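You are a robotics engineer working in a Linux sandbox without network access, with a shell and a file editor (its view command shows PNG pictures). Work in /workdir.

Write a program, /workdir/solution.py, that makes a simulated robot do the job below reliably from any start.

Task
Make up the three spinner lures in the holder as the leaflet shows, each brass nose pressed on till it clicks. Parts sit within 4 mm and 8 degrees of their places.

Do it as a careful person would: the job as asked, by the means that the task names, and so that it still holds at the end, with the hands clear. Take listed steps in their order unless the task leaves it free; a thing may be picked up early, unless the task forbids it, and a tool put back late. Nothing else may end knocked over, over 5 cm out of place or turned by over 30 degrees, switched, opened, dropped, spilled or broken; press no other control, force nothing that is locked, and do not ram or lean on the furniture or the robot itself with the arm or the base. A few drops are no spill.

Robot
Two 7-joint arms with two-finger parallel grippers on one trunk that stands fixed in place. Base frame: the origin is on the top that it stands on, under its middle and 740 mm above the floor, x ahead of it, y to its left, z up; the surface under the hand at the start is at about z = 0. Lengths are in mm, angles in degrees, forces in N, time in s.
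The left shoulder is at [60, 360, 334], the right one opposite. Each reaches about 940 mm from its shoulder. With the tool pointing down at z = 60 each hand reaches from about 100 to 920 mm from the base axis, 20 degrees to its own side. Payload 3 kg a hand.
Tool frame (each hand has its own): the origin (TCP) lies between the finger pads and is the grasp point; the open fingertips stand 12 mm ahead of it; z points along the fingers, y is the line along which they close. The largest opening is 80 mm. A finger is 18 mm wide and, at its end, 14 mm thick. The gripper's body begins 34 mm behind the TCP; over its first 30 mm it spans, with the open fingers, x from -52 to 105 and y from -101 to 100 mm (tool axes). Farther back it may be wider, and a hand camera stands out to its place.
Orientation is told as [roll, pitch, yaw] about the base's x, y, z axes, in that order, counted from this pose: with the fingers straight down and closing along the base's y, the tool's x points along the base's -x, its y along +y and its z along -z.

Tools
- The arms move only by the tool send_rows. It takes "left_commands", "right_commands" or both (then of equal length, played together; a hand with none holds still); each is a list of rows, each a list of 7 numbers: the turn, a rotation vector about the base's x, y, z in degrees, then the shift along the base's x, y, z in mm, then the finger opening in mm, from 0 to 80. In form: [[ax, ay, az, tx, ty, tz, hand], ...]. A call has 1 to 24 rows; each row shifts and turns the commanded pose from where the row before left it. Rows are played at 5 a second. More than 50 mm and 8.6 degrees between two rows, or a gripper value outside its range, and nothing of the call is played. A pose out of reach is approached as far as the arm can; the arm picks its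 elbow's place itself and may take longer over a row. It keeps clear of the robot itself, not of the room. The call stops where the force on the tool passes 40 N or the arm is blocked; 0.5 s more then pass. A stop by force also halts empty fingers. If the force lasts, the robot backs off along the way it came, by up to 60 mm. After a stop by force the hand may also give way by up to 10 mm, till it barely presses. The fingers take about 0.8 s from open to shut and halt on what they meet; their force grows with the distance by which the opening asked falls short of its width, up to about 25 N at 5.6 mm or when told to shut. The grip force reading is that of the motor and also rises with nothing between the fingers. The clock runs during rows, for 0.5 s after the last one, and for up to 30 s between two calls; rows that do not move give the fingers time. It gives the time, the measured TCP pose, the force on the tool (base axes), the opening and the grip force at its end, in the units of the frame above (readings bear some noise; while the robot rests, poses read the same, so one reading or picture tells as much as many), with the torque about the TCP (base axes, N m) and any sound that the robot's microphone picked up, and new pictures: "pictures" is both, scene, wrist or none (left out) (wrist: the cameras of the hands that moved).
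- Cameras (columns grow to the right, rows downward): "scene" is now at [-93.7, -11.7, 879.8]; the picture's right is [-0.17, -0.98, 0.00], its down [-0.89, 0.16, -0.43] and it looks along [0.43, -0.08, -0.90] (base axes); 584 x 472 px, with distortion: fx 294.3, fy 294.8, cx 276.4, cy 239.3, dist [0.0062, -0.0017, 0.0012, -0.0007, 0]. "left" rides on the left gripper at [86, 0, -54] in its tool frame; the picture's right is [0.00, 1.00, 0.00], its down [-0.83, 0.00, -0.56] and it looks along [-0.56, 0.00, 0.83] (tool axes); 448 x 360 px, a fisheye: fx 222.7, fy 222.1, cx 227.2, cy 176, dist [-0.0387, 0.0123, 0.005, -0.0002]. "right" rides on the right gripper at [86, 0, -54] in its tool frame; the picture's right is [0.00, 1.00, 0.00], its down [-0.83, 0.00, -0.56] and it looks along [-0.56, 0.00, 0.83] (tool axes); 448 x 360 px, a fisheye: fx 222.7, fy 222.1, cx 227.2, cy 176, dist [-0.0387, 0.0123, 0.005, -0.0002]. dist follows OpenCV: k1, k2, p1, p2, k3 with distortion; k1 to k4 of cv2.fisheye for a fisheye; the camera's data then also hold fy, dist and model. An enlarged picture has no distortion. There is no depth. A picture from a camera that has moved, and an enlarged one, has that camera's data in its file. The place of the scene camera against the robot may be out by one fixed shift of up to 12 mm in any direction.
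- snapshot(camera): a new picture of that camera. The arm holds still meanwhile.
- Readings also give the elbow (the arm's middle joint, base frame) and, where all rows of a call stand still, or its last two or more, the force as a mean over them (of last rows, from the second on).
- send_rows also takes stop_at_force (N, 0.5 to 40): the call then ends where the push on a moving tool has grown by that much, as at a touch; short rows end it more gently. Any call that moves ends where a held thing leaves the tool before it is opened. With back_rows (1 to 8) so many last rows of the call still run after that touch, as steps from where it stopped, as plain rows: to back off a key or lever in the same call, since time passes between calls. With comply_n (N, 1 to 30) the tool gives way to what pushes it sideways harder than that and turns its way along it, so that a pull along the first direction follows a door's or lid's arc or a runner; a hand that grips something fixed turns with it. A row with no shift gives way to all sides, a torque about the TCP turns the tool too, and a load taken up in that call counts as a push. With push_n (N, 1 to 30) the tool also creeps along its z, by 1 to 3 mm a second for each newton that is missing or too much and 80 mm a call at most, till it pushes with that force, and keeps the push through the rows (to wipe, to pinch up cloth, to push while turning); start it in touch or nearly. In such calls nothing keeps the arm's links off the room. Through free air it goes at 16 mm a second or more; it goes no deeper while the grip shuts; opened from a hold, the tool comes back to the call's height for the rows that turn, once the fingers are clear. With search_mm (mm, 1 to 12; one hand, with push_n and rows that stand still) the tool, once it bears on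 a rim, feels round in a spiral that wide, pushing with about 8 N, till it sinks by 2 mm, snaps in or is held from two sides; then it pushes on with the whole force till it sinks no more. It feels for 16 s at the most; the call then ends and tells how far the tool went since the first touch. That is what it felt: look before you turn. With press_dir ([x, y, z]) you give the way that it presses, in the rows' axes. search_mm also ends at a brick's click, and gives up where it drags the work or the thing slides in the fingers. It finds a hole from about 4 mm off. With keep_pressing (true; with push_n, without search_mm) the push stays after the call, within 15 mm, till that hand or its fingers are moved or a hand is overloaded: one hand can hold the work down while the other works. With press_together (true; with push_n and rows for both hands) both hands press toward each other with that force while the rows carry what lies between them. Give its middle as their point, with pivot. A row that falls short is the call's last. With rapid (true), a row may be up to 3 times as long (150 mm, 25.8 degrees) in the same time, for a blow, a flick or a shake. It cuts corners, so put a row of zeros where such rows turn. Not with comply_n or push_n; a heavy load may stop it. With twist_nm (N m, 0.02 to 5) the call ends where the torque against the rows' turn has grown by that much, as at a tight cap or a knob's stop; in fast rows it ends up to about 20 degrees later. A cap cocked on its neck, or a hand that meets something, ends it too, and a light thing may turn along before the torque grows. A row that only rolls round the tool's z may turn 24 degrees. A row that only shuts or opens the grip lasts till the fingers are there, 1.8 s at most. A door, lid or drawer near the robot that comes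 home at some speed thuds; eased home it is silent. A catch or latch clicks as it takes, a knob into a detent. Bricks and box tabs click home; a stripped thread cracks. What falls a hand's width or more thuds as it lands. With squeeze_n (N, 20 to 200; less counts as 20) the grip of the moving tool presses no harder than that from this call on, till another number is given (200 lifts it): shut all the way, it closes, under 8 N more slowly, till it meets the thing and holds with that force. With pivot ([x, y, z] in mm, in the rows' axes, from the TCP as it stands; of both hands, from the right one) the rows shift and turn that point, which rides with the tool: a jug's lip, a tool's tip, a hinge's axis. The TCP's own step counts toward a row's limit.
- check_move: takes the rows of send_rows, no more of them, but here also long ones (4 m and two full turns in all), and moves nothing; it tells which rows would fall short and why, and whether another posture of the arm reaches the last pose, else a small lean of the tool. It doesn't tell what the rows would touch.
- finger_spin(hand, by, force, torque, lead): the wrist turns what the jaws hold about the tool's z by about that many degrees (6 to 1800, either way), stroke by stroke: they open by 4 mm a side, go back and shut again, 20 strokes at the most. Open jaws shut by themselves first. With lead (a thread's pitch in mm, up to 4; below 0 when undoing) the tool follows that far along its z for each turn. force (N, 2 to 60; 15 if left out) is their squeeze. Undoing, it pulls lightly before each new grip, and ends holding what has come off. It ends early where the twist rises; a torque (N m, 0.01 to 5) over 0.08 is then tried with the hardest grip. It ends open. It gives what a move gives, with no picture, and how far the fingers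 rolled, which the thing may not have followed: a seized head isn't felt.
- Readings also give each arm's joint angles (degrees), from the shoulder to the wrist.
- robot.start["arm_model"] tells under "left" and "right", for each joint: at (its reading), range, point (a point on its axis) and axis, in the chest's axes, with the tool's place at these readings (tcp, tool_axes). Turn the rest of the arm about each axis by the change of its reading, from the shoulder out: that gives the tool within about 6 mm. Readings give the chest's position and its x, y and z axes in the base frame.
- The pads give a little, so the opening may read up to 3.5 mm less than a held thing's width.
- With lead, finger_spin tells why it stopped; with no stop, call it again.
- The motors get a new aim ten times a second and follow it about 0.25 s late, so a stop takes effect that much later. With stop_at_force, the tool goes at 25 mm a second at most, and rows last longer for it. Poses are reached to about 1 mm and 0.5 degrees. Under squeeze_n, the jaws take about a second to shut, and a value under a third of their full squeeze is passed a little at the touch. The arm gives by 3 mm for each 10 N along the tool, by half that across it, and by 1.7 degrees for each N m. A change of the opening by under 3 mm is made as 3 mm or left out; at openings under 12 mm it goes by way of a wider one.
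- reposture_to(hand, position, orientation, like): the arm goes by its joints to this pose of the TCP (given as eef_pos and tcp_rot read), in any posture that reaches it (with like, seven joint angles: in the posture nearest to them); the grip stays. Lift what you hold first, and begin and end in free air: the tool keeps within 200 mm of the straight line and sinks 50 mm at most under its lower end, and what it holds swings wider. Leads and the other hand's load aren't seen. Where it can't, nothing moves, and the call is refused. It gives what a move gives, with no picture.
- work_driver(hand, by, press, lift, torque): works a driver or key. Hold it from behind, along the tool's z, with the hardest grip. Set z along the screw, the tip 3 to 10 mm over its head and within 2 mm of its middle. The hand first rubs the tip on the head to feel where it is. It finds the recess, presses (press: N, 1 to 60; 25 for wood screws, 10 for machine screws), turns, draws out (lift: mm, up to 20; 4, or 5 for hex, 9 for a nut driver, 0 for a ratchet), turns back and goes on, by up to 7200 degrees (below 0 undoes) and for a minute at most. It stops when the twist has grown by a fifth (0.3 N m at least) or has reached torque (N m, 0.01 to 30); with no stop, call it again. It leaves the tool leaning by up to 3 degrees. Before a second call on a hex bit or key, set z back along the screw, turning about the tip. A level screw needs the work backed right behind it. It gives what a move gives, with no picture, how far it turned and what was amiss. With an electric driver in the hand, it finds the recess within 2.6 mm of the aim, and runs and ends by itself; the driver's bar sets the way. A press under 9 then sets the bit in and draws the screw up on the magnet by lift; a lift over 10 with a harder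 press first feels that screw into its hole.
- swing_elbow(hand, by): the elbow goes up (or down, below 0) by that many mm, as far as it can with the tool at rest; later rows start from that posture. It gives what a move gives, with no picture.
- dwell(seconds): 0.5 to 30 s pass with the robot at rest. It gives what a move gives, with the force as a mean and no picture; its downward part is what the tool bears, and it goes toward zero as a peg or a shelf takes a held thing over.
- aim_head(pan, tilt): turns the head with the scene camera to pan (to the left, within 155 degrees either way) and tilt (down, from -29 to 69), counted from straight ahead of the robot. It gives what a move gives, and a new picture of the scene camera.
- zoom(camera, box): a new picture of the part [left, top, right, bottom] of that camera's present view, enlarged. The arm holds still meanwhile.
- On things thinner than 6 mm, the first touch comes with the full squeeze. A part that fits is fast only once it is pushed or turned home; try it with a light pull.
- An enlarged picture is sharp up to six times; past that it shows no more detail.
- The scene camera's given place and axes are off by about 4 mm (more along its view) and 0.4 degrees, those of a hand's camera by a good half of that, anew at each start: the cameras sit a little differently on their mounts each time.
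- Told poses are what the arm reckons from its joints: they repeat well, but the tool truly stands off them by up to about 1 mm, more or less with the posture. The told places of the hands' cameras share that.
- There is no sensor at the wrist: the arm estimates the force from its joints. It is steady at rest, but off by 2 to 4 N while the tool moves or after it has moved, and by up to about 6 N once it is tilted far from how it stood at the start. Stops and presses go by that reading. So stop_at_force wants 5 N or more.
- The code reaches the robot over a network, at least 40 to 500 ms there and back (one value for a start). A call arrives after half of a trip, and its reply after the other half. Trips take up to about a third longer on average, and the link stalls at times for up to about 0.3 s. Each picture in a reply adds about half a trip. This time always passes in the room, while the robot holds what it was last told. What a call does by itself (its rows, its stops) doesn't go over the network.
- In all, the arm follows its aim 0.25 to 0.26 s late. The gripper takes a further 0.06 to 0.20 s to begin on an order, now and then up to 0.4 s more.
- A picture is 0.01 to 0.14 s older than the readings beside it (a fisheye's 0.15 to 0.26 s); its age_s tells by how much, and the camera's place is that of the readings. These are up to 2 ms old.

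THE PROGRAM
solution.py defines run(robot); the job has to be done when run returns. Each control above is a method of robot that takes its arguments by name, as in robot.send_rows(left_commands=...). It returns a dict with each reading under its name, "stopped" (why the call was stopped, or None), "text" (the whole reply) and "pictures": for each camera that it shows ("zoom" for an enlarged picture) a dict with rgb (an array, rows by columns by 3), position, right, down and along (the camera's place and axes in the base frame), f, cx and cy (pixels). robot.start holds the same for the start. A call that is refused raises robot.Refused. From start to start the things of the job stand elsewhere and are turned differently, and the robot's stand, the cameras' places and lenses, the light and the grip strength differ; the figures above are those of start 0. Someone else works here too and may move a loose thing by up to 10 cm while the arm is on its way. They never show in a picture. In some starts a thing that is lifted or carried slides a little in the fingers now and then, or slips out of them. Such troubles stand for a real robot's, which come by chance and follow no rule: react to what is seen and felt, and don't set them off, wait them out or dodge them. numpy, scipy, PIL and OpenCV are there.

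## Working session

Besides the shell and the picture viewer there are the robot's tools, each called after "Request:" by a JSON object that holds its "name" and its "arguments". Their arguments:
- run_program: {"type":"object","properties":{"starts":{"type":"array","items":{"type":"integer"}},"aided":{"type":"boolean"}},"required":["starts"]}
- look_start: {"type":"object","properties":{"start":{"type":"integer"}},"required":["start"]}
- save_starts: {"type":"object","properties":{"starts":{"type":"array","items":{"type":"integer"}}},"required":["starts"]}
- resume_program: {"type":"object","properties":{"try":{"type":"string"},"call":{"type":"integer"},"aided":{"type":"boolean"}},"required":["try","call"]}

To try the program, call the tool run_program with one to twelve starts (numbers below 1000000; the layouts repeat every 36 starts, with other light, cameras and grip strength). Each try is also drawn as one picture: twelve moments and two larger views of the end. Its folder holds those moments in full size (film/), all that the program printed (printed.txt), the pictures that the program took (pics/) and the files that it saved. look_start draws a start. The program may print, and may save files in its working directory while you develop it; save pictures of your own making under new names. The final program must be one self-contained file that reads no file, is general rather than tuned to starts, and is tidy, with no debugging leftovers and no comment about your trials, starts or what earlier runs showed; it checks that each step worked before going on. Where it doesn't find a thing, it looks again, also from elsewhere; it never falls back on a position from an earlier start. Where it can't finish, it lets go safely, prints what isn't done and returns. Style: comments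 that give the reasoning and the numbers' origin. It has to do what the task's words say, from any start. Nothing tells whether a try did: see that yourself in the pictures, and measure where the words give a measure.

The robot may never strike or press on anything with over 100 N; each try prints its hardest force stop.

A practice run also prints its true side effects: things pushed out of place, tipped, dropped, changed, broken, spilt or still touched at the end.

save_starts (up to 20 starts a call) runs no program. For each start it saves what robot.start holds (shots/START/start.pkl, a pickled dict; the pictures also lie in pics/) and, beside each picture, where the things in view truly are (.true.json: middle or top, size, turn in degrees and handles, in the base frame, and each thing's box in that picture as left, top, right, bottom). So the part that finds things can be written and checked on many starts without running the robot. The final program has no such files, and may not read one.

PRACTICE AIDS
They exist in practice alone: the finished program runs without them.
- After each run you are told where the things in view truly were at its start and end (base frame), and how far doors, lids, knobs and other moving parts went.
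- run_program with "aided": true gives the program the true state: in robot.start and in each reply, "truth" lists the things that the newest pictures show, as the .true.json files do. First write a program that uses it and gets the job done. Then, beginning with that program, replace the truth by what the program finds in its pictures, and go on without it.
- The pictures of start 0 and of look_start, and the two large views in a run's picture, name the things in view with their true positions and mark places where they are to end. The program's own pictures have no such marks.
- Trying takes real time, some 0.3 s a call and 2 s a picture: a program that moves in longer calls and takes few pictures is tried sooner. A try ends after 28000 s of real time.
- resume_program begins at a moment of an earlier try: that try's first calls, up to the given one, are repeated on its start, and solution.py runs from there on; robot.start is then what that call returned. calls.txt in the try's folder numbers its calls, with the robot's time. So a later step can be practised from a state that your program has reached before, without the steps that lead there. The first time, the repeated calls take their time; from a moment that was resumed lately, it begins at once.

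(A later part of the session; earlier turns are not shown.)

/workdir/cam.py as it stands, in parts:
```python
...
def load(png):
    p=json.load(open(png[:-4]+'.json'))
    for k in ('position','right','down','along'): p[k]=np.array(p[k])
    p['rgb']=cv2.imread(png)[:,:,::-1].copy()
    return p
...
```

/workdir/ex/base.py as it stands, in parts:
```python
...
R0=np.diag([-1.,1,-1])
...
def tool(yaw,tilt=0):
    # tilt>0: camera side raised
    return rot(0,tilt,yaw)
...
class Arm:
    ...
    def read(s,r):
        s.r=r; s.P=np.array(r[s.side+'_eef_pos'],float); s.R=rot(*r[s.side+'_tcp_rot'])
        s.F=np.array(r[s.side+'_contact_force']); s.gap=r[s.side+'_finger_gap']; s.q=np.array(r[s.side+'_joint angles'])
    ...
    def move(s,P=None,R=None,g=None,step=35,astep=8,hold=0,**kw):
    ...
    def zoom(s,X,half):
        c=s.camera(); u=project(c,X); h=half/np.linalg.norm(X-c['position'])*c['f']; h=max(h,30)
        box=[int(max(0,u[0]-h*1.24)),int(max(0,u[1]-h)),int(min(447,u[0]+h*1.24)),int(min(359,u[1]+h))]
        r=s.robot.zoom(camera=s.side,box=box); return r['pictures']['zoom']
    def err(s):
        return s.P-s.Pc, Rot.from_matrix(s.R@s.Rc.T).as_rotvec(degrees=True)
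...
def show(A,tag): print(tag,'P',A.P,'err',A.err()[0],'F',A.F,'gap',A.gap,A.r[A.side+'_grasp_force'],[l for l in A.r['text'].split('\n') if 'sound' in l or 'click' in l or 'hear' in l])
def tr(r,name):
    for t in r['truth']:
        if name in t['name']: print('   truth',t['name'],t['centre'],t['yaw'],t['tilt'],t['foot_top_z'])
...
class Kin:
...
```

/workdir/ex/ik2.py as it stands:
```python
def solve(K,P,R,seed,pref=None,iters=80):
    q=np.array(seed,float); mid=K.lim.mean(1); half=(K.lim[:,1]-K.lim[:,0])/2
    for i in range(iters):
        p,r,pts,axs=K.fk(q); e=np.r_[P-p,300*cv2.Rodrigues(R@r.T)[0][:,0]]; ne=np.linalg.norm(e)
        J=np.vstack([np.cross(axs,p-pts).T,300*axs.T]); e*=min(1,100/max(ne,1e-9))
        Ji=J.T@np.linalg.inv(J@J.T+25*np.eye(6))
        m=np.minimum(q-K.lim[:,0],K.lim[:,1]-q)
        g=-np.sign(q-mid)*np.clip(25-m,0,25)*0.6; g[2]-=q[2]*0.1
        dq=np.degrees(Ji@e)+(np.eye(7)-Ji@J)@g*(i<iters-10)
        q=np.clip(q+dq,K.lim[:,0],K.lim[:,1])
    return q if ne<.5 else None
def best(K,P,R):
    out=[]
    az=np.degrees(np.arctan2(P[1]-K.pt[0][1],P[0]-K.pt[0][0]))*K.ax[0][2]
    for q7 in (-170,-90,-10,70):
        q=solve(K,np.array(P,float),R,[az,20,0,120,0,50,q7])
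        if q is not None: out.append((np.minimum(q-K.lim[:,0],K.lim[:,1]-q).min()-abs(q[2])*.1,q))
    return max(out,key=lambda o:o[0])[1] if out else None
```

Request:
{"name": "resume_program", "arguments": {"try": "011_start0", "call": 156, "aided": true}}

```text
start 0: the program ran to its end; ended at 284 s after 27 calls; force stops 0; side effects: none; picture: runs/012_start0/film.png
truly, at the start (base frame, mm): yellow lure body middle [454.0, -154.0, 49.0], turned -44.0 degrees; big red bead middle [602.0, -190.0, 7.0], turned 43.0 degrees; gold propeller middle [315.0, 41.0, 5.0], turned 32.0 degrees; small black bead middle [359.0, -1.0, 6.0], turned 41.0 degrees; green lure body middle [380.0, -81.0, 49.0], turned -44.0 degrees; big orange bead middle [103.0, -70.0, 7.0], turned 78.0 degrees; silver propeller middle [441.0, -252.0, 5.0], turned -116.0 degrees; small white bead middle [477.0, -222.0, 6.0], turned 151.0 degrees; blue lure body middle [417.0, -118.0, 49.0], turned -44.0 degrees; big pink bead middle [202.0, -143.0, 7.0], turned -101.0 degrees; gold propeller middle [361.0, -307.0, 5.0], turned 105.0 degrees; brass nose middle [569.0, -155.0, 7.0], turned 32.0 degrees; brass nose middle [147.0, -130.0, 7.0], turned -33.0 degrees; brass nose middle [695.0, -427.0, 7.0], turned 179.0 degrees; leaflet middle [640.0, -13.0, 133.0], turned -45.0 degrees; bead board middle [548.0, -350.0, 9.0], turned -45.0 degrees
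truly, at the end (base frame, mm): yellow lure body middle [304.0, -177.0, 51.0], turned -43.0 degrees; big red bead middle [305.0, -176.0, 53.0], turned 42.0 degrees; gold propeller middle [315.0, 41.0, 5.0], turned 32.0 degrees; small black bead middle [305.0, -176.0, 76.0], turned 41.0 degrees; green lure body middle [346.0, -220.0, 51.0], turned -38.0 degrees; big orange bead middle [103.0, -70.0, 7.0], turned 78.0 degrees; silver propeller middle [441.0, -252.0, 5.0], turned -116.0 degrees; small white bead middle [477.0, -222.0, 6.0], turned 151.0 degrees; blue lure body middle [389.0, -262.0, 51.0], turned -44.0 degrees; big pink bead middle [202.0, -143.0, 7.0], turned -101.0 degrees; gold propeller middle [304.0, -176.0, 65.0], turned 135.0 degrees; small yellow bead middle [47.0, -69.0, 6.0], turned 79.0 degrees; brass nose middle [569.0, -155.0, 7.0], turned 32.0 degrees; brass nose middle [147.0, -130.0, 7.0], turned -33.0 degrees; brass nose middle [677.0, -496.0, 6.0], turned 178.0 degrees; lure body rack middle [417.0, -118.0, 9.0], turned -44.0 degrees
 row 11 (right hand): the force on the tool changed by as much as was asked; the commanded pose now lies on the row's line, as far along as the tool got
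in P [ 315.2 -170.   100.5] err [0. 0. 0.] F [-0.2  0.1 -1.1] gap 0.0 19.3 []
t: 256.0
left_eef_pos: [339.1, 199.6, 619.3]
left_tcp_rot: [-0.1, 0.0, 0.0]
left_contact_force: [1.8, 1.4, 0.6]
left_ft_torque: [-0.15, 0.25, -0.12]
left_finger_gap: 79.9
left_grasp_force: 0.1
left_joint angles: [24.4, -34.8, 3.1, 108.6, 1.9, 106.1, 27.5]
left_elbow: [-45.1, 403.0, 640.1]
right_eef_pos: [315.2, -170.0, 100.5]
right_tcp_rot: [0.2, -35.0, -150.0]
right_contact_force: [-0.2, 0.1, -1.1]
right_ft_torque: [-0.16, -0.08, -0.06]
right_finger_gap: 0.0
right_grasp_force: 19.3
right_joint angles: [33.9, 8.5, 1.3, 146.7, 3.1, 59.7, -177.1]
right_elbow: [165.0, -287.0, 634.1]
right joints allow a turn about the tool's z of: [300.0, -30.0]
chest position: [0.0, 0.0, 334.0]
chest axes: [[1.0, 0.0, 0.0], [0.0, 1.0, 0.0], [0.0, 0.0, 1.0]]
head pan, tilt: [-10.0, 64.3]
stopped in row 11 (right hand): the force on the tool changed by as much as was asked; the commanded pose now lies on the row's line, as far along as the tool got
   truth brass nose [147.0, -130.0, 7.0] -33.0 90 [0.0, 14.0]
rep 263.2 None (array([ 0.1, -0.1, -0.3]), array([0., 0., 0.])) [  42.4  -35.1   -6.7  169.9   -5.3   45.1 -184.3] [  41.2   -35.04   -5.15  169.93   -4.17   45.07 -185.1 ]
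touch P [ 303.5 -177.4  114.8] err [ 0.2 -0.2 -0.2] F [ 0.6 -0.5  0.6] gap 0.0 19.7 []
press P [ 303.5 -177.4  114. ] err [ 0.2 -0.2  0. ] F [ 0.6 -0.4  0.9] gap 0.0 18.9 []
[]
press P [ 303.7 -177.5  113. ] err [ 0.4 -0.3  0. ] F [0.4 0.  0.6] gap 0.0 20.0 []
[]
press P [ 303.7 -177.5  112.2] err [ 0.4 -0.3  0.2] F [0.4 0.  0.9] gap 0.0 19.9 []
[]
press P [ 303.5 -177.2  111. ] err [0.2 0.  0. ] F [-0.4 -0.5  0.9] gap 0.0 19.3 []
[]
press P [ 303.8 -177.4  110. ] err [ 0.5 -0.2  0. ] F [-0.4 -0.6  0.7] gap 0.0 20.0 []
[]
press P [ 303.5 -177.4  108.7] err [ 0.2 -0.2 -0.3] F [-0.5 -0.3  0.1] gap 0.0 19.3 []
[]
press P [ 303.5 -177.3  108. ] err [ 0.2 -0.1  0. ] F [ 0.  -0.3  0. ] gap 0.0 19.1 []
[]
press P [ 303.7 -177.1  107.9] err [0.4 0.1 0.9] F [ 0.  -0.4  2.8] gap 0.0 19.5 []
[]
press P [ 304.4 -176.7  107.9] err [1.1 0.5 1.9] F [-0.2 -0.4  5.5] gap 0.0 19.2 []
[]
press P [ 304.1 -176.9  107.9] err [0.8 0.3 2.9] F [ 0.  -0.2  7.9] gap 0.0 19.1 []
[]
   truth brass nose [569.0, -155.0, 7.0] 32.0 90 [0.0, 14.0]
   truth brass nose [147.0, -130.0, 7.0] -33.0 90 [0.0, 14.0]
```

```bash
cd /workdir; head -40 runs/012_start0/printed.txt | cut -c1-250; tail -28 runs/012_start0/calls.txt | head -5
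```

```text
rep 250.4 None (array([ 0.13, -0.55, -0.3 ]), array([-0.14, -0.08,  0.11])) [  34.4  -10.1    0.5  143.1    2.8   82.  -176.4] [  34.91  -10.08    0.01  143.02    2.84   81.97 -176.38]
t: 250.4
left_eef_pos: [339.1, 199.6, 619.4]
left_tcp_rot: [-0.1, 0.0, 0.0]
left_contact_force: [1.5, 1.2, 0.4]
left_ft_torque: [-0.13, 0.22, -0.14]
left_finger_gap: 79.9
left_grasp_force: 0.1
left_joint angles: [24.5, -34.8, 3.1, 108.6, 1.9, 106.1, 27.5]
left_elbow: [-45.1, 403.0, 640.1]
right_eef_pos: [314.6, -171.3, 238.2]
right_tcp_rot: [0.2, -35.0, -150.0]
right_contact_force: [-0.3, -1.1, -2.1]
right_ft_torque: [0.11, 0.12, 0.03]
right_finger_gap: 0.0
right_grasp_force: 18.6
right_joint angles: [34.4, -10.1, 0.5, 143.1, 2.8, 82.0, -176.4]
right_elbow: [81.0, -345.2, 659.8]
chest position: [0.0, 0.0, 334.0]
chest axes: [[1.0, 0.0, 0.0], [0.0, 1.0, 0.0], [0.0, 0.0, 1.0]]
head pan, tilt: [-10.0, 64.3]
over P [ 314.4 -170.6  120.9] err [-0.07  0.15  0.4 ] F [-1.6  0.  -0.7] gap 0.0 18.9 []
STOP stopped in row 11 (right hand): the force on the tool changed by as much as was asked; the commanded pose now lies on the row's line, as far along as the tool got
in P [ 315.2 -170.   100.5] err [0. 0. 0.] F [-0.2  0.1 -1.1] gap 0.0 19.3 []
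t: 256.0
left_eef_pos: [339.1, 199.6, 619.3]
left_tcp_rot: [-0.1, 0.0, 0.0]
left_contact_force: [1.8, 1.4, 0.6]
left_ft_torque: [-0.15, 0.25, -0.12]
left_finger_gap: 79.9
left_grasp_force: 0.1
left_joint angles: [24.4, -34.8, 3.1, 108.6, 1.9, 106.1, 27.5]
left_elbow: [-45.1, 403.0, 640.1]
right_eef_pos: [315.2, -170.0, 100.5]
right_tcp_rot: [0.2, -35.0, -150.0]
right_contact_force: [-0.2, 0.1, -1.1]
right_ft_torque: [-0.16, -0.08, -0.06]
right_finger_gap: 0.0
right_grasp_force: 19.3
right_joint angles: [33.9, 8.5, 1.3, 146.7, 3.1, 59.7, -177.1]
156 240.9 s send_rows
157 241.1 s snapshot
158 243.0 s send_rows
159 250.4 s reposture_to
160 252.4 s send_rows
```

```bash
cd /workdir; cat > ex/e9.py <<'E'
def rep(A,P,R,K):
    q=best(K,P,R)
    r=A.robot.reposture_to(hand=A.side,position=[float(v) for v in P],orientation=Rot.from_matrix(R@R0).as_euler('xyz',degrees=True).tolist(),like=[float(v) for v in q])
    A.read(r); A.Pc=np.array(P,float); A.Rc=R; print('rep',r['t'],r['stopped'],A.err(),A.q,q,A.gap)
def dirv(yaw): return np.array([np.cos(np.radians(yaw)),np.sin(np.radians(yaw)),0])
def other(r): return [l for l in r['text'].split('\n') if not l.startswith(('left','right','chest','head','t:'))]
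def run(robot):
    A=Arm(robot,'right'); A.g=30
    K=Kin(pickle.load(open('/workdir/shots/0/start.pkl','rb')),'right')
    A.move(A.P+up*100)
    X=np.array([694.5,-427,0]); rep(A,X+up*200,tool(-1),K); A.move(X+up*40); A.move(X+[2,0,13.5],step=8); A.move(g=0,hold=3); show(A,'grip'); A.move(X+up*50)
    S=n*50+w*800
    A.move(S+up*50,tool(-1+90)); A.move(S+up*14,step=8); r=A.move(g=30,hold=3); r=A.move(S+up*60,hold=5,pictures='wrist'); tr(r,'nose')
    t=min([t for t in r['truth'] if 'nose' in t['name']],key=lambda t:np.linalg.norm(t['centre']-S))
    X=np.array(t['centre'])*[1,1,0]-[.5,0,0]; a=dirv(t['yaw']); R=tool(t['yaw'],50)
    A.move(S+up*200); rep(A,X+up*200,R,K); A.move(X+up*60,hold=2); A.zoom(X+up*7,25)
    A.move(X+a*1.5+up*16,step=8,hold=2); show(A,'down')
    A.move(g=0,hold=4); show(A,'grip'); A.zoom(X+up*7,25)
    A.move(A.P+up*200,hold=2); show(A,'lift')
    h=np.array([303.3,-177.2,0]); yaw=-150; R=tool(yaw,-40); d=dirv(yaw)
    T=h-9*d+up*15
    rep(A,T+up*220,R,K)
    A.move(T+up*102,hold=2); show(A,'over'); A.zoom(h+up*100,22)
    r=A.move(T+up*80,step=2,stop_at_force=6); show(A,'in'); A.zoom(h+up*95,22); print(other(r))
    A.move(g=30,hold=3); r=A.move(A.P+up*30,hold=2,pictures='wrist'); tr(r,'nose');  A.zoom(h+up*90,30)
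    A.move(A.P+up*80)
    R=tool(-135); rep(A,h+up*220,R,K); A.move(h+up*145,g=0,hold=2); A.zoom(h+up*95,25)
    r=A.move(h+up*115,step=2,stop_at_force=5); show(A,'touch'); 
    for i in range(12):
        r=A.move(A.Pc-up*1,hold=2); show(A,'press'); print(other(r))
    r=A.move(h+up*140,hold=2,pictures='wrist'); tr(r,'nose'); A.zoom(h+up*95,25)
E
cat ex/base.py ex/ik2.py ex/e9.py > solution.py
```

```text
(no output)
```

Request:
{"name": "resume_program", "arguments": {"try": "009_start0", "call": 113, "aided": true}}

```text
start 0: the program ran to its end; ended at 224 s after 46 calls; force stops 0; side effects: none; picture: runs/013_start0/film.png
truly, at the start (base frame, mm): yellow lure body middle [454.0, -154.0, 49.0], turned -44.0 degrees; big red bead middle [602.0, -190.0, 7.0], turned 43.0 degrees; gold propeller middle [315.0, 41.0, 5.0], turned 32.0 degrees; small black bead middle [359.0, -1.0, 6.0], turned 41.0 degrees; green lure body middle [380.0, -81.0, 49.0], turned -44.0 degrees; big orange bead middle [103.0, -70.0, 7.0], turned 78.0 degrees; silver propeller middle [441.0, -252.0, 5.0], turned -116.0 degrees; small white bead middle [477.0, -222.0, 6.0], turned 151.0 degrees; blue lure body middle [417.0, -118.0, 49.0], turned -44.0 degrees; big pink bead middle [202.0, -143.0, 7.0], turned -101.0 degrees; gold propeller middle [361.0, -307.0, 5.0], turned 105.0 degrees; brass nose middle [569.0, -155.0, 7.0], turned 32.0 degrees; brass nose middle [147.0, -130.0, 7.0], turned -33.0 degrees; brass nose middle [695.0, -427.0, 7.0], turned 179.0 degrees; leaflet middle [640.0, -13.0, 133.0], turned -45.0 degrees; bead board middle [548.0, -350.0, 9.0], turned -45.0 degrees
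truly, at the end (base frame, mm): yellow lure body middle [304.0, -177.0, 51.0], turned -43.0 degrees; big red bead middle [304.0, -176.0, 53.0], turned 42.0 degrees; gold propeller middle [315.0, 41.0, 5.0], turned 32.0 degrees; small black bead middle [304.0, -177.0, 76.0], turned 39.0 degrees; green lure body middle [346.0, -220.0, 51.0], turned -38.0 degrees; big orange bead middle [103.0, -70.0, 7.0], turned 78.0 degrees; silver propeller middle [441.0, -252.0, 5.0], turned -116.0 degrees; small white bead middle [477.0, -222.0, 6.0], turned 151.0 degrees; blue lure body middle [389.0, -262.0, 51.0], turned -44.0 degrees; big pink bead middle [202.0, -143.0, 7.0], turned -101.0 degrees; gold propeller middle [303.0, -177.0, 65.0], turned 135.0 degrees; small yellow bead middle [47.0, -69.0, 6.0], turned 79.0 degrees; brass nose middle [569.0, -155.0, 7.0], turned 32.0 degrees; brass nose middle [147.0, -130.0, 7.0], turned -33.0 degrees; brass nose middle [300.0, -297.0, 6.0], turned -144.0 degrees; lure body rack middle [417.0, -118.0, 9.0], turned -44.0 degrees
.0 []
grip P [ 604.8 -532.3   16.4] err [-0.2  -0.35  0.4 ] F [-0.8 -0.2 -0.1] gap 26.7 25.4 []
lift P [ 604.6 -532.6  216.4] err [-0.2 -0.3  0. ] F [-0.1  0.2 -1.1] gap 26.7 24.6 []
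rep 188.2 None (array([ 0.01, -0.1 ,  0.4 ]), array([-0.15,  0.26, -0.1 ])) [  29.7   -6.7    5.   140.6    3.5   86.2 -177. ] [  34.76   -6.75    0.01  140.77    3.07   85.88 -176.58] 26.4
over P [ 311.1 -173.   116.8] err [ 0.01 -0.3  -0.2 ] F [-0.1 -0.1 -1.5] gap 26.4 24.7 []
STOP stopped in row 9 (right hand): the force on the tool changed by as much as was asked; the commanded pose now lies on the row's line, as far along as the tool got
in P [ 311.3 -172.8  103.6] err [0. 0. 0.] F [-0.3 -0.6  0. ] gap 26.4 25.1 []
["stopped in row 9 (right hand): the force on the tool changed by as much as was asked; the commanded pose now lies on the row's line, as far along as the tool got"]
   truth brass nose [147.0, -130.0, 7.0] -33.0 90 [0.0, 14.0]
   truth brass nose [300.0, -297.0, 6.0] -144.0 89 [-3.0, 15.0]
rep 199.8 None (array([ 0.4, -0.1,  0.3]), array([-0.14, -0.14,  0.1 ])) [  42.2  -35.1   -6.3  169.9   -5.4   45.2 -184.3] [  41.2   -35.04   -5.15  169.93   -4.17   45.07 -185.1 ] 30.4
touch P [ 303.3 -176.9  115.1] err [0.  0.3 0.1] F [ 0.6  0.  -0.5] gap 0.0 18.1 []
press P [ 303.4 -176.9  114.4] err [0.1 0.3 0.4] F [ 0.4 -0.1 -0.5] gap 0.0 18.0 []
[]
press P [ 303.4 -176.9  113.2] err [0.1 0.3 0.2] F [ 0.3  0.5 -0.1] gap 0.0 17.9 []
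[]
press P [ 303.6 -176.9  112.2] err [0.3 0.3 0.2] F [ 0.1  0.3 -0.4] gap 0.0 17.9 []
[]
press P [ 303.5 -177.   111.1] err [0.2 0.2 0.1] F [ 0.   0.2 -0.3] gap 0.0 18.3 []
[]
press P [ 303.6 -177.   110. ] err [0.3 0.2 0. ] F [ 0.2 -0.1 -0.2] gap 0.0 18.1 []
[]
press P [ 303.5 -177.1  109.1] err [0.2 0.1 0.1] F [-0.1  0.  -0.2] gap 0.0 18.1 []
[]
press P [ 303.5 -177.1  108.3] err [0.2 0.1 0.3] F [-0.1  0.2 -0.2] gap 0.0 17.8 []
[]
press P [ 303.7 -176.9  108.1] err [0.4 0.3 1.1] F [0.  0.3 2.4] gap 0.0 18.1 []
[]
press P [ 303.6 -176.9  108. ] err [0.3 0.3 2. ] F [-0.1  0.1  5.7] gap 0.0 18.6 []
[]
press P [ 303.9 -176.6  108. ] err [0.6 0.6 3. ] F [ 0.2 -0.2  8.1] gap 0.0 18.3 []
[]
press P [ 304.  -176.6  107.8] err [0.7 0.6 3.8] F [ 0.4 -0.3 10.5] gap 0.0 18.2 []
[]
press P [ 304.4 -176.3  107.7] err [1.1 0.9 4.7] F [ 0.3 -0.3 13.4] gap 0.0 17.6 []
[]
   truth brass nose [569.0, -155.0, 7.0] 32.0 90 [0.0, 14.0]
   truth brass nose [147.0, -130.0, 7.0] -33.0 90 [0.0, 14.0]
   truth brass nose [300.0, -297.0, 6.0] -144.0 89 [-3.0, 15.0]
```

```bash
cd /workdir && ls && ls runs && cat ex/base.py && cat ex/ik2.py && cat ex/e9.py
```

```text
an1.py
an2.py
cam.py
ex
mont.py
pics
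runs
shots
solution.py
start0
tl.py
tl2.py
v
002_start1
003_start0
004_start0
004_start5
005_start0
006_start0
007_start0
008_start0
009_start0
010_start36
010_start37
010_start38
010_start39
010_start40
011_start0
012_start0
013_start0
import numpy as np, cv2, pickle, json
from scipy.spatial.transform import Rotation as Rot
np.set_printoptions(precision=2,suppress=True,linewidth=160)
R0=np.diag([-1.,1,-1])
def rot(r,p,y): return Rot.from_euler('xyz',[r,p,y],degrees=True).as_matrix()@R0
def tool(yaw,tilt=0):
    # tilt>0: camera side raised
    return rot(0,tilt,yaw)
def project(p,X):
    X=np.asarray(X,float); d=X-p['position']
    x,y,z=d@p['right'],d@p['down'],d@p['along']
    fy=p.get('fy',p['f']); m=p.get('model')
    if m=='fisheye':
        k=p['dist']; r=np.hypot(x,y)+1e-9; t=np.arctan2(r,z); td=t*(1+k[0]*t**2+k[1]*t**4+k[2]*t**6+k[3]*t**8)
        a,b=x/r*td,y/r*td
    else:
        a,b=x/z,y/z
        if m=='radial':
            k=p['dist']; r2=a*a+b*b; s=1+k[0]*r2+k[1]*r2**2+k[4]*r2**3
            a,b=a*s+2*k[2]*a*b+k[3]*(r2+2*a*a), b*s+k[2]*(r2+2*b*b)+2*k[3]*a*b
    return np.stack([p['f']*a+p['cx'],fy*b+p['cy']],-1)
class Arm:
    def __init__(s,robot,side):
        s.robot=robot; s.side=side; s.read(robot.start); s.Pc=s.P.copy(); s.Rc=s.R.copy(); s.g=80
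        p=robot.start['pictures'].get(side) or robot.snapshot(camera=side)['pictures'][side]
        s.cam=None
        if p:
            s.cam=dict(p); s.m=s.R.T@(p['position']-s.P); s.A={k:s.R.T@p[k] for k in('right','down','along')}
    def read(s,r):
        s.r=r; s.P=np.array(r[s.side+'_eef_pos'],float); s.R=rot(*r[s.side+'_tcp_rot'])
        s.F=np.array(r[s.side+'_contact_force']); s.gap=r[s.side+'_finger_gap']; s.q=np.array(r[s.side+'_joint angles'])
    def rows(s,rows,**kw):
        r=s.robot.send_rows(**{s.side+'_commands':[[float(v) for v in w] for w in rows]},**kw); s.read(r)
        if r['stopped']:
            print('STOP',r['stopped']); s.Pc=s.P.copy(); s.Rc=s.R.copy()
        else:
            for w in rows:
                s.Pc=s.Pc+w[3:6]; s.Rc=Rot.from_rotvec(w[:3],degrees=True).as_matrix()@s.Rc
        return r
    def move(s,P=None,R=None,g=None,step=35,astep=8,hold=0,**kw):
        P=s.Pc if P is None else np.array(P,float); R=s.Rc if R is None else R
        if g is not None: s.g=g
        d=P-s.Pc; a=Rot.from_matrix(R@s.Rc.T).as_rotvec(degrees=True)
        n=max(1,int(np.ceil(max(np.linalg.norm(d)/step,np.linalg.norm(a)/astep))))
        rows=[np.r_[a/n,d/n,s.g]]*n+[np.r_[np.zeros(6),s.g]]*hold
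        while rows:
            r=s.rows(rows[:24],**kw); rows=rows[24:]
            if r['stopped']: break
        return r
    def camera(s):
        c=dict(s.cam); c['position']=s.P+s.R@s.m
        for k in s.A: c[k]=s.R@s.A[k]
        return c
    def zoom(s,X,half):
        c=s.camera(); u=project(c,X); h=half/np.linalg.norm(X-c['position'])*c['f']; h=max(h,30)
        box=[int(max(0,u[0]-h*1.24)),int(max(0,u[1]-h)),int(min(447,u[0]+h*1.24)),int(min(359,u[1]+h))]
        r=s.robot.zoom(camera=s.side,box=box); return r['pictures']['zoom']
    def err(s):
        return s.P-s.Pc, Rot.from_matrix(s.R@s.Rc.T).as_rotvec(degrees=True)
def setup(robot):
    sg=1 if robot.start['head pan, tilt'][0]<0 else -1
    main=Arm(robot,'right' if sg>0 else 'left'); oth=Arm(robot,'left' if sg>0 else 'right')
    oth.move(oth.P+[0,0,120]); oth.move([340,200*sg,620])
    print('parked',oth.P,oth.q,oth.r[oth.side+'_elbow'])
    return sg,main,oth

def show(A,tag): print(tag,'P',A.P,'err',A.err()[0],'F',A.F,'gap',A.gap,A.r[A.side+'_grasp_force'],[l for l in A.r['text'].split('\n') if 'sound' in l or 'click' in l or 'hear' in l])
def tr(r,name):
    for t in r['truth']:
        if name in t['name']: print('   truth',t['name'],t['centre'],t['yaw'],t['tilt'],t['foot_top_z'])
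n=np.array([1,1,0])/2**.5; w=np.array([1,-1,0])/2**.5; up=np.array([0,0,1.])
class Kin:
    def __init__(s,start,side):
        m=start['arm_model'][side]; C=np.array(start['chest axes']).T; o=np.array(start['chest position'])
        s.at=np.array(m['at']); s.lim=np.array(m['range']); s.pt=np.array(m['point'])@C.T+o; s.ax=np.array(m['axis'])@C.T
        s.ax/=np.linalg.norm(s.ax,axis=1)[:,None]
        s.tcp=C@m['tcp']+o; s.R=C@np.array(m['tool_axes']).T
    def fk(s,q):
        R=np.eye(3); t=np.zeros(3); pts=[]; axs=[]
        for p,a,d in zip(s.pt,s.ax,np.radians(q-s.at)):
            pts.append(R@p+t); axs.append(R@a)
            r=cv2.Rodrigues(a*d)[0]; t=R@(p-r@p)+t; R=R@r
        return R@s.tcp+t,R@s.R,np.array(pts),np.array(axs)
    def ik(s,P,R,q):
        q=np.array(q,float)
        for i in range(60):
            p,r,pts,axs=s.fk(q); e=np.r_[P-p,300*cv2.Rodrigues(R@r.T)[0][:,0]]
            if np.linalg.norm(e)<.3: return q
            J=np.vstack([np.cross(axs,p-pts).T,300*axs.T]); e*=min(1,100/np.linalg.norm(e))
            q=q+np.degrees(J.T@np.linalg.solve(J@J.T+100*np.eye(6),e)); q=np.clip(q,s.lim[:,0]+2,s.lim[:,1]-2)
        return None
def solve(K,P,R,seed,pref=None,iters=80):
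    q=np.array(seed,float); mid=K.lim.mean(1); half=(K.lim[:,1]-K.lim[:,0])/2
    for i in range(iters):
        p,r,pts,axs=K.fk(q); e=np.r_[P-p,300*cv2.Rodrigues(R@r.T)[0][:,0]]; ne=np.linalg.norm(e)
        J=np.vstack([np.cross(axs,p-pts).T,300*axs.T]); e*=min(1,100/max(ne,1e-9))
        Ji=J.T@np.linalg.inv(J@J.T+25*np.eye(6))
        m=np.minimum(q-K.lim[:,0],K.lim[:,1]-q)
        g=-np.sign(q-mid)*np.clip(25-m,0,25)*0.6; g[2]-=q[2]*0.1
        dq=np.degrees(Ji@e)+(np.eye(7)-Ji@J)@g*(i<iters-10)
        q=np.clip(q+dq,K.lim[:,0],K.lim[:,1])
    return q if ne<.5 else None
def best(K,P,R):
    out=[]
    az=np.degrees(np.arctan2(P[1]-K.pt[0][1],P[0]-K.pt[0][0]))*K.ax[0][2]
    for q7 in (-170,-90,-10,70):
        q=solve(K,np.array(P,float),R,[az,20,0,120,0,50,q7])
        if q is not None: out.append((np.minimum(q-K.lim[:,0],K.lim[:,1]-q).min()-abs(q[2])*.1,q))
    return max(out,key=lambda o:o[0])[1] if out else None
def rep(A,P,R,K):
    q=best(K,P,R)
    r=A.robot.reposture_to(hand=A.side,position=[float(v) for v in P],orientation=Rot.from_matrix(R@R0).as_euler('xyz',degrees=True).tolist(),like=[float(v) for v in q])
    A.read(r); A.Pc=np.array(P,float); A.Rc=R; print('rep',r['t'],r['stopped'],A.err(),A.q,q,A.gap)
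def dirv(yaw): return np.array([np.cos(np.radians(yaw)),np.sin(np.radians(yaw)),0])
def other(r): return [l for l in r['text'].split('\n') if not l.startswith(('left','right','chest','head','t:'))]
def run(robot):
    A=Arm(robot,'right'); A.g=30
    K=Kin(pickle.load(open('/workdir/shots/0/start.pkl','rb')),'right')
    A.move(A.P+up*100)
    X=np.array([694.5,-427,0]); rep(A,X+up*200,tool(-1),K); A.move(X+up*40); A.move(X+[2,0,13.5],step=8); A.move(g=0,hold=3); show(A,'grip'); A.move(X+up*50)
    S=n*50+w*800
    A.move(S+up*50,tool(-1+90)); A.move(S+up*14,step=8); r=A.move(g=30,hold=3); r=A.move(S+up*60,hold=5,pictures='wrist'); tr(r,'nose')
    t=min([t for t in r['truth'] if 'nose' in t['name']],key=lambda t:np.linalg.norm(t['centre']-S))
    X=np.array(t['centre'])*[1,1,0]-[.5,0,0]; a=dirv(t['yaw']); R=tool(t['yaw'],50)
    A.move(S+up*200); rep(A,X+up*200,R,K); A.move(X+up*60,hold=2); A.zoom(X+up*7,25)
    A.move(X+a*1.5+up*16,step=8,hold=2); show(A,'down')
    A.move(g=0,hold=4); show(A,'grip'); A.zoom(X+up*7,25)
    A.move(A.P+up*200,hold=2); show(A,'lift')
    h=np.array([303.3,-177.2,0]); yaw=-150; R=tool(yaw,-40); d=dirv(yaw)
    T=h-9*d+up*15
    rep(A,T+up*220,R,K)
    A.move(T+up*102,hold=2); show(A,'over'); A.zoom(h+up*100,22)
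    r=A.move(T+up*80,step=2,stop_at_force=6); show(A,'in'); A.zoom(h+up*95,22); print(other(r))
    A.move(g=30,hold=3); r=A.move(A.P+up*30,hold=2,pictures='wrist'); tr(r,'nose');  A.zoom(h+up*90,30)
    A.move(A.P+up*80)
    R=tool(-135); rep(A,h+up*220,R,K); A.move(h+up*145,g=0,hold=2); A.zoom(h+up*95,25)
    r=A.move(h+up*115,step=2,stop_at_force=5); show(A,'touch'); 
    for i in range(12):
        r=A.move(A.Pc-up*1,hold=2); show(A,'press'); print(other(r))
    r=A.move(h+up*140,hold=2,pictures='wrist'); tr(r,'nose'); A.zoom(h+up*95,25)
```

```bash
cd /workdir && head -c 5000 runs/013_start0/printed.txt; ls runs/013_start0 runs/013_start0/pics; cat cam.py mont.py
```

```text
rep 153.5 None (array([-0.2, -0.4, -0.8]), array([-0.1,  0. ,  0.1])) [ -7.   23.8   1.1 106.2  -0.7  50.   -4.7] [ -5.99  23.71  -0.03 106.21   0.03  50.07  -5.05] 30.0
grip P [ 696.2 -426.8   14.1] err [-0.3  0.2  0.6] F [ 0.1 -0.8 -0.9] gap 12.5 24.9 []
   truth brass nose [147.0, -130.0, 7.0] -33.0 90 [0.0, 14.0]
   truth brass nose [604.0, -532.0, 6.0] 2.0 89 [-3.0, 15.0]
rep 173.3 None (array([ 0. , -0.1,  0. ]), array([0., 0., 0.])) [-14.   45.4   1.8  71.3 -13.  112.  -13.6] [-12.77  45.34  -0.02  71.38 -12.15 111.86 -14.24] 29.4
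down P [ 604.8 -532.3   16.4] err [-0.2  -0.35  0.4 ] F [-0.8 -0.1  0. ] gap 29.4 0.0 []
grip P [ 604.8 -532.3   16.4] err [-0.2  -0.35  0.4 ] F [-0.8 -0.2 -0.1] gap 26.7 25.4 []
lift P [ 604.6 -532.6  216.4] err [-0.2 -0.3  0. ] F [-0.1  0.2 -1.1] gap 26.7 24.6 []
rep 188.2 None (array([ 0.01, -0.1 ,  0.4 ]), array([-0.15,  0.26, -0.1 ])) [  29.7   -6.7    5.   140.6    3.5   86.2 -177. ] [  34.76   -6.75    0.01  140.77    3.07   85.88 -176.58] 26.4
over P [ 311.1 -173.   116.8] err [ 0.01 -0.3  -0.2 ] F [-0.1 -0.1 -1.5] gap 26.4 24.7 []
STOP stopped in row 9 (right hand): the force on the tool changed by as much as was asked; the commanded pose now lies on the row's line, as far along as the tool got
in P [ 311.3 -172.8  103.6] err [0. 0. 0.] F [-0.3 -0.6  0. ] gap 26.4 25.1 []
["stopped in row 9 (right hand): the force on the tool changed by as much as was asked; the commanded pose now lies on the row's line, as far along as the tool got"]
   truth brass nose [147.0, -130.0, 7.0] -33.0 90 [0.0, 14.0]
   truth brass nose [300.0, -297.0, 6.0] -144.0 89 [-3.0, 15.0]
rep 199.8 None (array([ 0.4, -0.1,  0.3]), array([-0.14, -0.14,  0.1 ])) [  42.2  -35.1   -6.3  169.9   -5.4   45.2 -184.3] [  41.2   -35.04   -5.15  169.93   -4.17   45.07 -185.1 ] 30.4
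touch P [ 303.3 -176.9  115.1] err [0.  0.3 0.1] F [ 0.6  0.  -0.5] gap 0.0 18.1 []
press P [ 303.4 -176.9  114.4] err [0.1 0.3 0.4] F [ 0.4 -0.1 -0.5] gap 0.0 18.0 []
[]
press P [ 303.4 -176.9  113.2] err [0.1 0.3 0.2] F [ 0.3  0.5 -0.1] gap 0.0 17.9 []
[]
press P [ 303.6 -176.9  112.2] err [0.3 0.3 0.2] F [ 0.1  0.3 -0.4] gap 0.0 17.9 []
[]
press P [ 303.5 -177.   111.1] err [0.2 0.2 0.1] F [ 0.   0.2 -0.3] gap 0.0 18.3 []
[]
press P [ 303.6 -177.   110. ] err [0.3 0.2 0. ] F [ 0.2 -0.1 -0.2] gap 0.0 18.1 []
[]
press P [ 303.5 -177.1  109.1] err [0.2 0.1 0.1] F [-0.1  0.  -0.2] gap 0.0 18.1 []
[]
press P [ 303.5 -177.1  108.3] err [0.2 0.1 0.3] F [-0.1  0.2 -0.2] gap 0.0 17.8 []
[]
press P [ 303.7 -176.9  108.1] err [0.4 0.3 1.1] F [0.  0.3 2.4] gap 0.0 18.1 []
[]
press P [ 303.6 -176.9  108. ] err [0.3 0.3 2. ] F [-0.1  0.1  5.7] gap 0.0 18.6 []
[]
press P [ 303.9 -176.6  108. ] err [0.6 0.6 3. ] F [ 0.2 -0.2  8.1] gap 0.0 18.3 []
[]
press P [ 304.  -176.6  107.8] err [0.7 0.6 3.8] F [ 0.4 -0.3 10.5] gap 0.0 18.2 []
[]
press P [ 304.4 -176.3  107.7] err [1.1 0.9 4.7] F [ 0.3 -0.3 13.4] gap 0.0 17.6 []
[]
   truth brass nose [569.0, -155.0, 7.0] 32.0 90 [0.0, 14.0]
   truth brass nose [147.0, -130.0, 7.0] -33.0 90 [0.0, 14.0]
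   truth brass nose [300.0, -297.0, 6.0] -144.0 89 [-3.0, 15.0]
runs/013_start0:
calls.txt
film
film.png
pics
printed.txt
solution.py

runs/013_start0/pics:
140_zoom.json
140_zoom.png
141_right.json
141_right.png
153_right.json
153_right.png
158_zoom.json
158_zoom.png
161_zoom.json
161_zoom.png
166_zoom.json
166_zoom.png
168_zoom.json
168_zoom.png
170_right.json
170_right.png
171_zoom.json
171_zoom.png
176_zoom.json
176_zoom.png
191_right.json
191_right.png
193_zoom.json
193_zoom.png
import numpy as np, cv2, json, pickle, glob
def load(png):
    p=json.load(open(png[:-4]+'.json'))
    for k in ('position','right','down','along'): p[k]=np.array(p[k])
    p['rgb']=cv2.imread(png)[:,:,::-1].copy()
    return p
def project(p,X):
    X=np.asarray(X,float); d=X-p['position']
    x,y,z=d@p['right'],d@p['down'],d@p['along']
    fy=p.get('fy',p['f']); m=p.get('model')
    if m=='fisheye':
        k=p['dist']; r=np.hypot(x,y)+1e-9; t=np.arctan2(r,z); td=t*(1+k[0]*t**2+k[1]*t**4+k[2]*t**6+k[3]*t**8)
        a,b=x/r*td,y/r*td
    else:
        a,b=x/z,y/z
        if m=='radial':
            k=p['dist']; r2=a*a+b*b; s=1+k[0]*r2+k[1]*r2**2+k[4]*r2**3
            a,b=a*s+2*k[2]*a*b+k[3]*(r2+2*a*a), b*s+k[2]*(r2+2*b*b)+2*k[3]*a*b
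    return np.stack([p['f']*a+p['cx'],fy*b+p['cy']],-1)
def warp(p,o,u,v,nu,nv):
    U,V=np.meshgrid(np.arange(nu),np.arange(nv))
    X=np.asarray(o,float)+U[...,None]*np.asarray(u,float)+V[...,None]*np.asarray(v,float)
    q=project(p,X).astype(np.float32)
    return cv2.remap(p['rgb'],q[...,0],q[...,1],cv2.INTER_CUBIC)
def truth(s):
    T={}
    for f in glob.glob(f'shots/{s}/pics/*.true.json'):
        for t in json.load(open(f))['things']: T[(t['name'],tuple(t['centre']))]=t
    return list(T.values())
import sys,cv2,numpy as np
def mont(files,out,cols=3,scale=1.0,label=True):
    ims=[cv2.imread(f) if isinstance(f,str) else f for f in files]
    h=max(i.shape[0] for i in ims); w=max(i.shape[1] for i in ims)
    rows=(len(ims)+cols-1)//cols
    M=np.zeros((rows*h,cols*w,3),np.uint8)
    for k,i in enumerate(ims):
        r,c=divmod(k,cols); M[r*h:r*h+i.shape[0],c*w:c*w+i.shape[1]]=i
        if label and isinstance(files[k],str): cv2.putText(M,files[k].split('/')[-1][:-4],(c*w+3,r*h+14),0,0.5,(0,255,255),1)
    if scale!=1: M=cv2.resize(M,None,fx=scale,fy=scale,interpolation=cv2.INTER_AREA if scale<1 else cv2.INTER_CUBIC)
    cv2.imwrite(out,M)
if __name__=='__main__':
    mont(sys.argv[4:],sys.argv[1],int(sys.argv[2]),float(sys.argv[3]))
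```

```bash
cd /workdir && python3 mont.py v/m.png 3 1 runs/013_start0/pics/{153_right,158_zoom,161_zoom,166_zoom,168_zoom,171_zoom}.png; cat runs/013_start0/pics/153_right.json | head -c 1500; cat shots/0/pics/*scene*.true.json | python3 -c "
import sys,json
d=json.load(sys.stdin)
for t in d['things']: print(t)
" | head -40
```

```text
{"position": [598.4, -615.7, 115.6], "right": [-0.9999, 0.0131, 0.0009], "down": [0.0114, 0.8276, 0.5612], "along": [0.0066, 0.5611, -0.8277], "f": 222.7, "cx": 227.2, "cy": 176.0, "fy": 222.1, "dist": [-0.0387, 0.0123, 0.005, -0.0002], "model": "fisheye", "age_s": 0.215}{'name': 'yellow lure body', 'centre': [454.0, -154.0, 49.0], 'size': [14.0, 14.0, 90.0], 'yaw': -44.0, 'tilt': 0, 'foot_top_z': [4.0, 94.0], 'box': [288, 185, 293, 200]}
{'name': 'big red bead', 'centre': [602.0, -190.0, 7.0], 'size': [16.0, 16.0, 14.0], 'yaw': 43.0, 'tilt': 0, 'foot_top_z': [0.0, 14.0]}
{'name': 'gold propeller', 'centre': [315.0, 41.0, 5.0], 'size': [44.0, 11.0, 10.0], 'yaw': 32.0, 'tilt': 0, 'foot_top_z': [0.0, 10.0], 'box': [235, 240, 245, 250]}
{'name': 'small black bead', 'centre': [359.0, -1.0, 6.0], 'size': [13.0, 13.0, 11.0], 'yaw': 41.0, 'tilt': 0, 'foot_top_z': [0.0, 11.0]}
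{'name': 'green lure body', 'centre': [380.0, -81.0, 49.0], 'size': [14.0, 14.0, 90.0], 'yaw': -44.0, 'tilt': 0, 'foot_top_z': [4.0, 94.0], 'box': [271, 208, 276, 221]}
{'name': 'big orange bead', 'centre': [103.0, -70.0, 7.0], 'size': [16.0, 16.0, 14.0], 'yaw': 78.0, 'tilt': 0, 'foot_top_z': [0.0, 14.0], 'box': [283, 300, 288, 306]}
{'name': 'silver propeller', 'centre': [441.0, -252.0, 5.0], 'size': [44.0, 11.0, 10.0], 'yaw': -116.0, 'tilt': 0, 'foot_top_z': [0.0, 10.0], 'box': [313, 197, 325, 201]}
{'name': 'small white bead', 'centre': [477.0, -222.0, 6.0], 'size': [13.0, 13.0, 11.0], 'yaw': 151.0, 'tilt': 0, 'foot_top_z': [0.0, 11.0]}
{'name': 'blue lure body', 'centre': [417.0, -118.0, 49.0], 'size': [14.0, 14.0, 90.0], 'yaw': -44.0, 'tilt': 0, 'foot_top_z': [4.0, 94.0], 'box': [280, 196, 284, 210]}
{'name': 'big pink bead', 'centre': [202.0, -143.0, 7.0], 'size': [16.0, 16.0, 14.0], 'yaw': -101.0, 'tilt': 0, 'foot_top_z': [0.0, 14.0], 'box': [300, 264, 305, 270]}
{'name': 'gold propeller', 'centre': [361.0, -307.0, 5.0], 'size': [44.0, 11.0, 10.0], 'yaw': 105.0, 'tilt': 0, 'foot_top_z': [0.0, 10.0], 'box': [334, 213, 345, 219]}
{'name': 'brass nose', 'centre': [569.0, -155.0, 7.0], 'size': [14.0, 14.0, 27.0], 'yaw': 32.0, 'tilt': 90, 'foot_top_z': [0.0, 14.0]}
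{'name': 'brass nose', 'centre': [147.0, -130.0, 7.0], 'size': [14.0, 14.0, 27.0], 'yaw': -33.0, 'tilt': 90, 'foot_top_z': [0.0, 14.0], 'box': [299, 282, 305, 290]}
{'name': 'brass nose', 'centre': [695.0, -427.0, 7.0], 'size': [14.0, 14.0, 27.0], 'yaw': 179.0, 'tilt': 90, 'foot_top_z': [0.0, 14.0]}
{'name': 'leaflet', 'centre': [640.0, -13.0, 133.0], 'size': [420.0, 193.0, 265.0], 'yaw': -45.0, 'tilt': 0, 'foot_top_z': [0.0, 265.0], 'box': [170, 61, 296, 217]}
{'name': 'bead board', 'centre': [548.0, -350.0, 9.0], 'size': [184.0, 124.0, 18.0], 'yaw': -45.0, 'tilt': 0, 'foot_top_z': [0.0, 18.0], 'box': [310, 146, 365, 197]}
```

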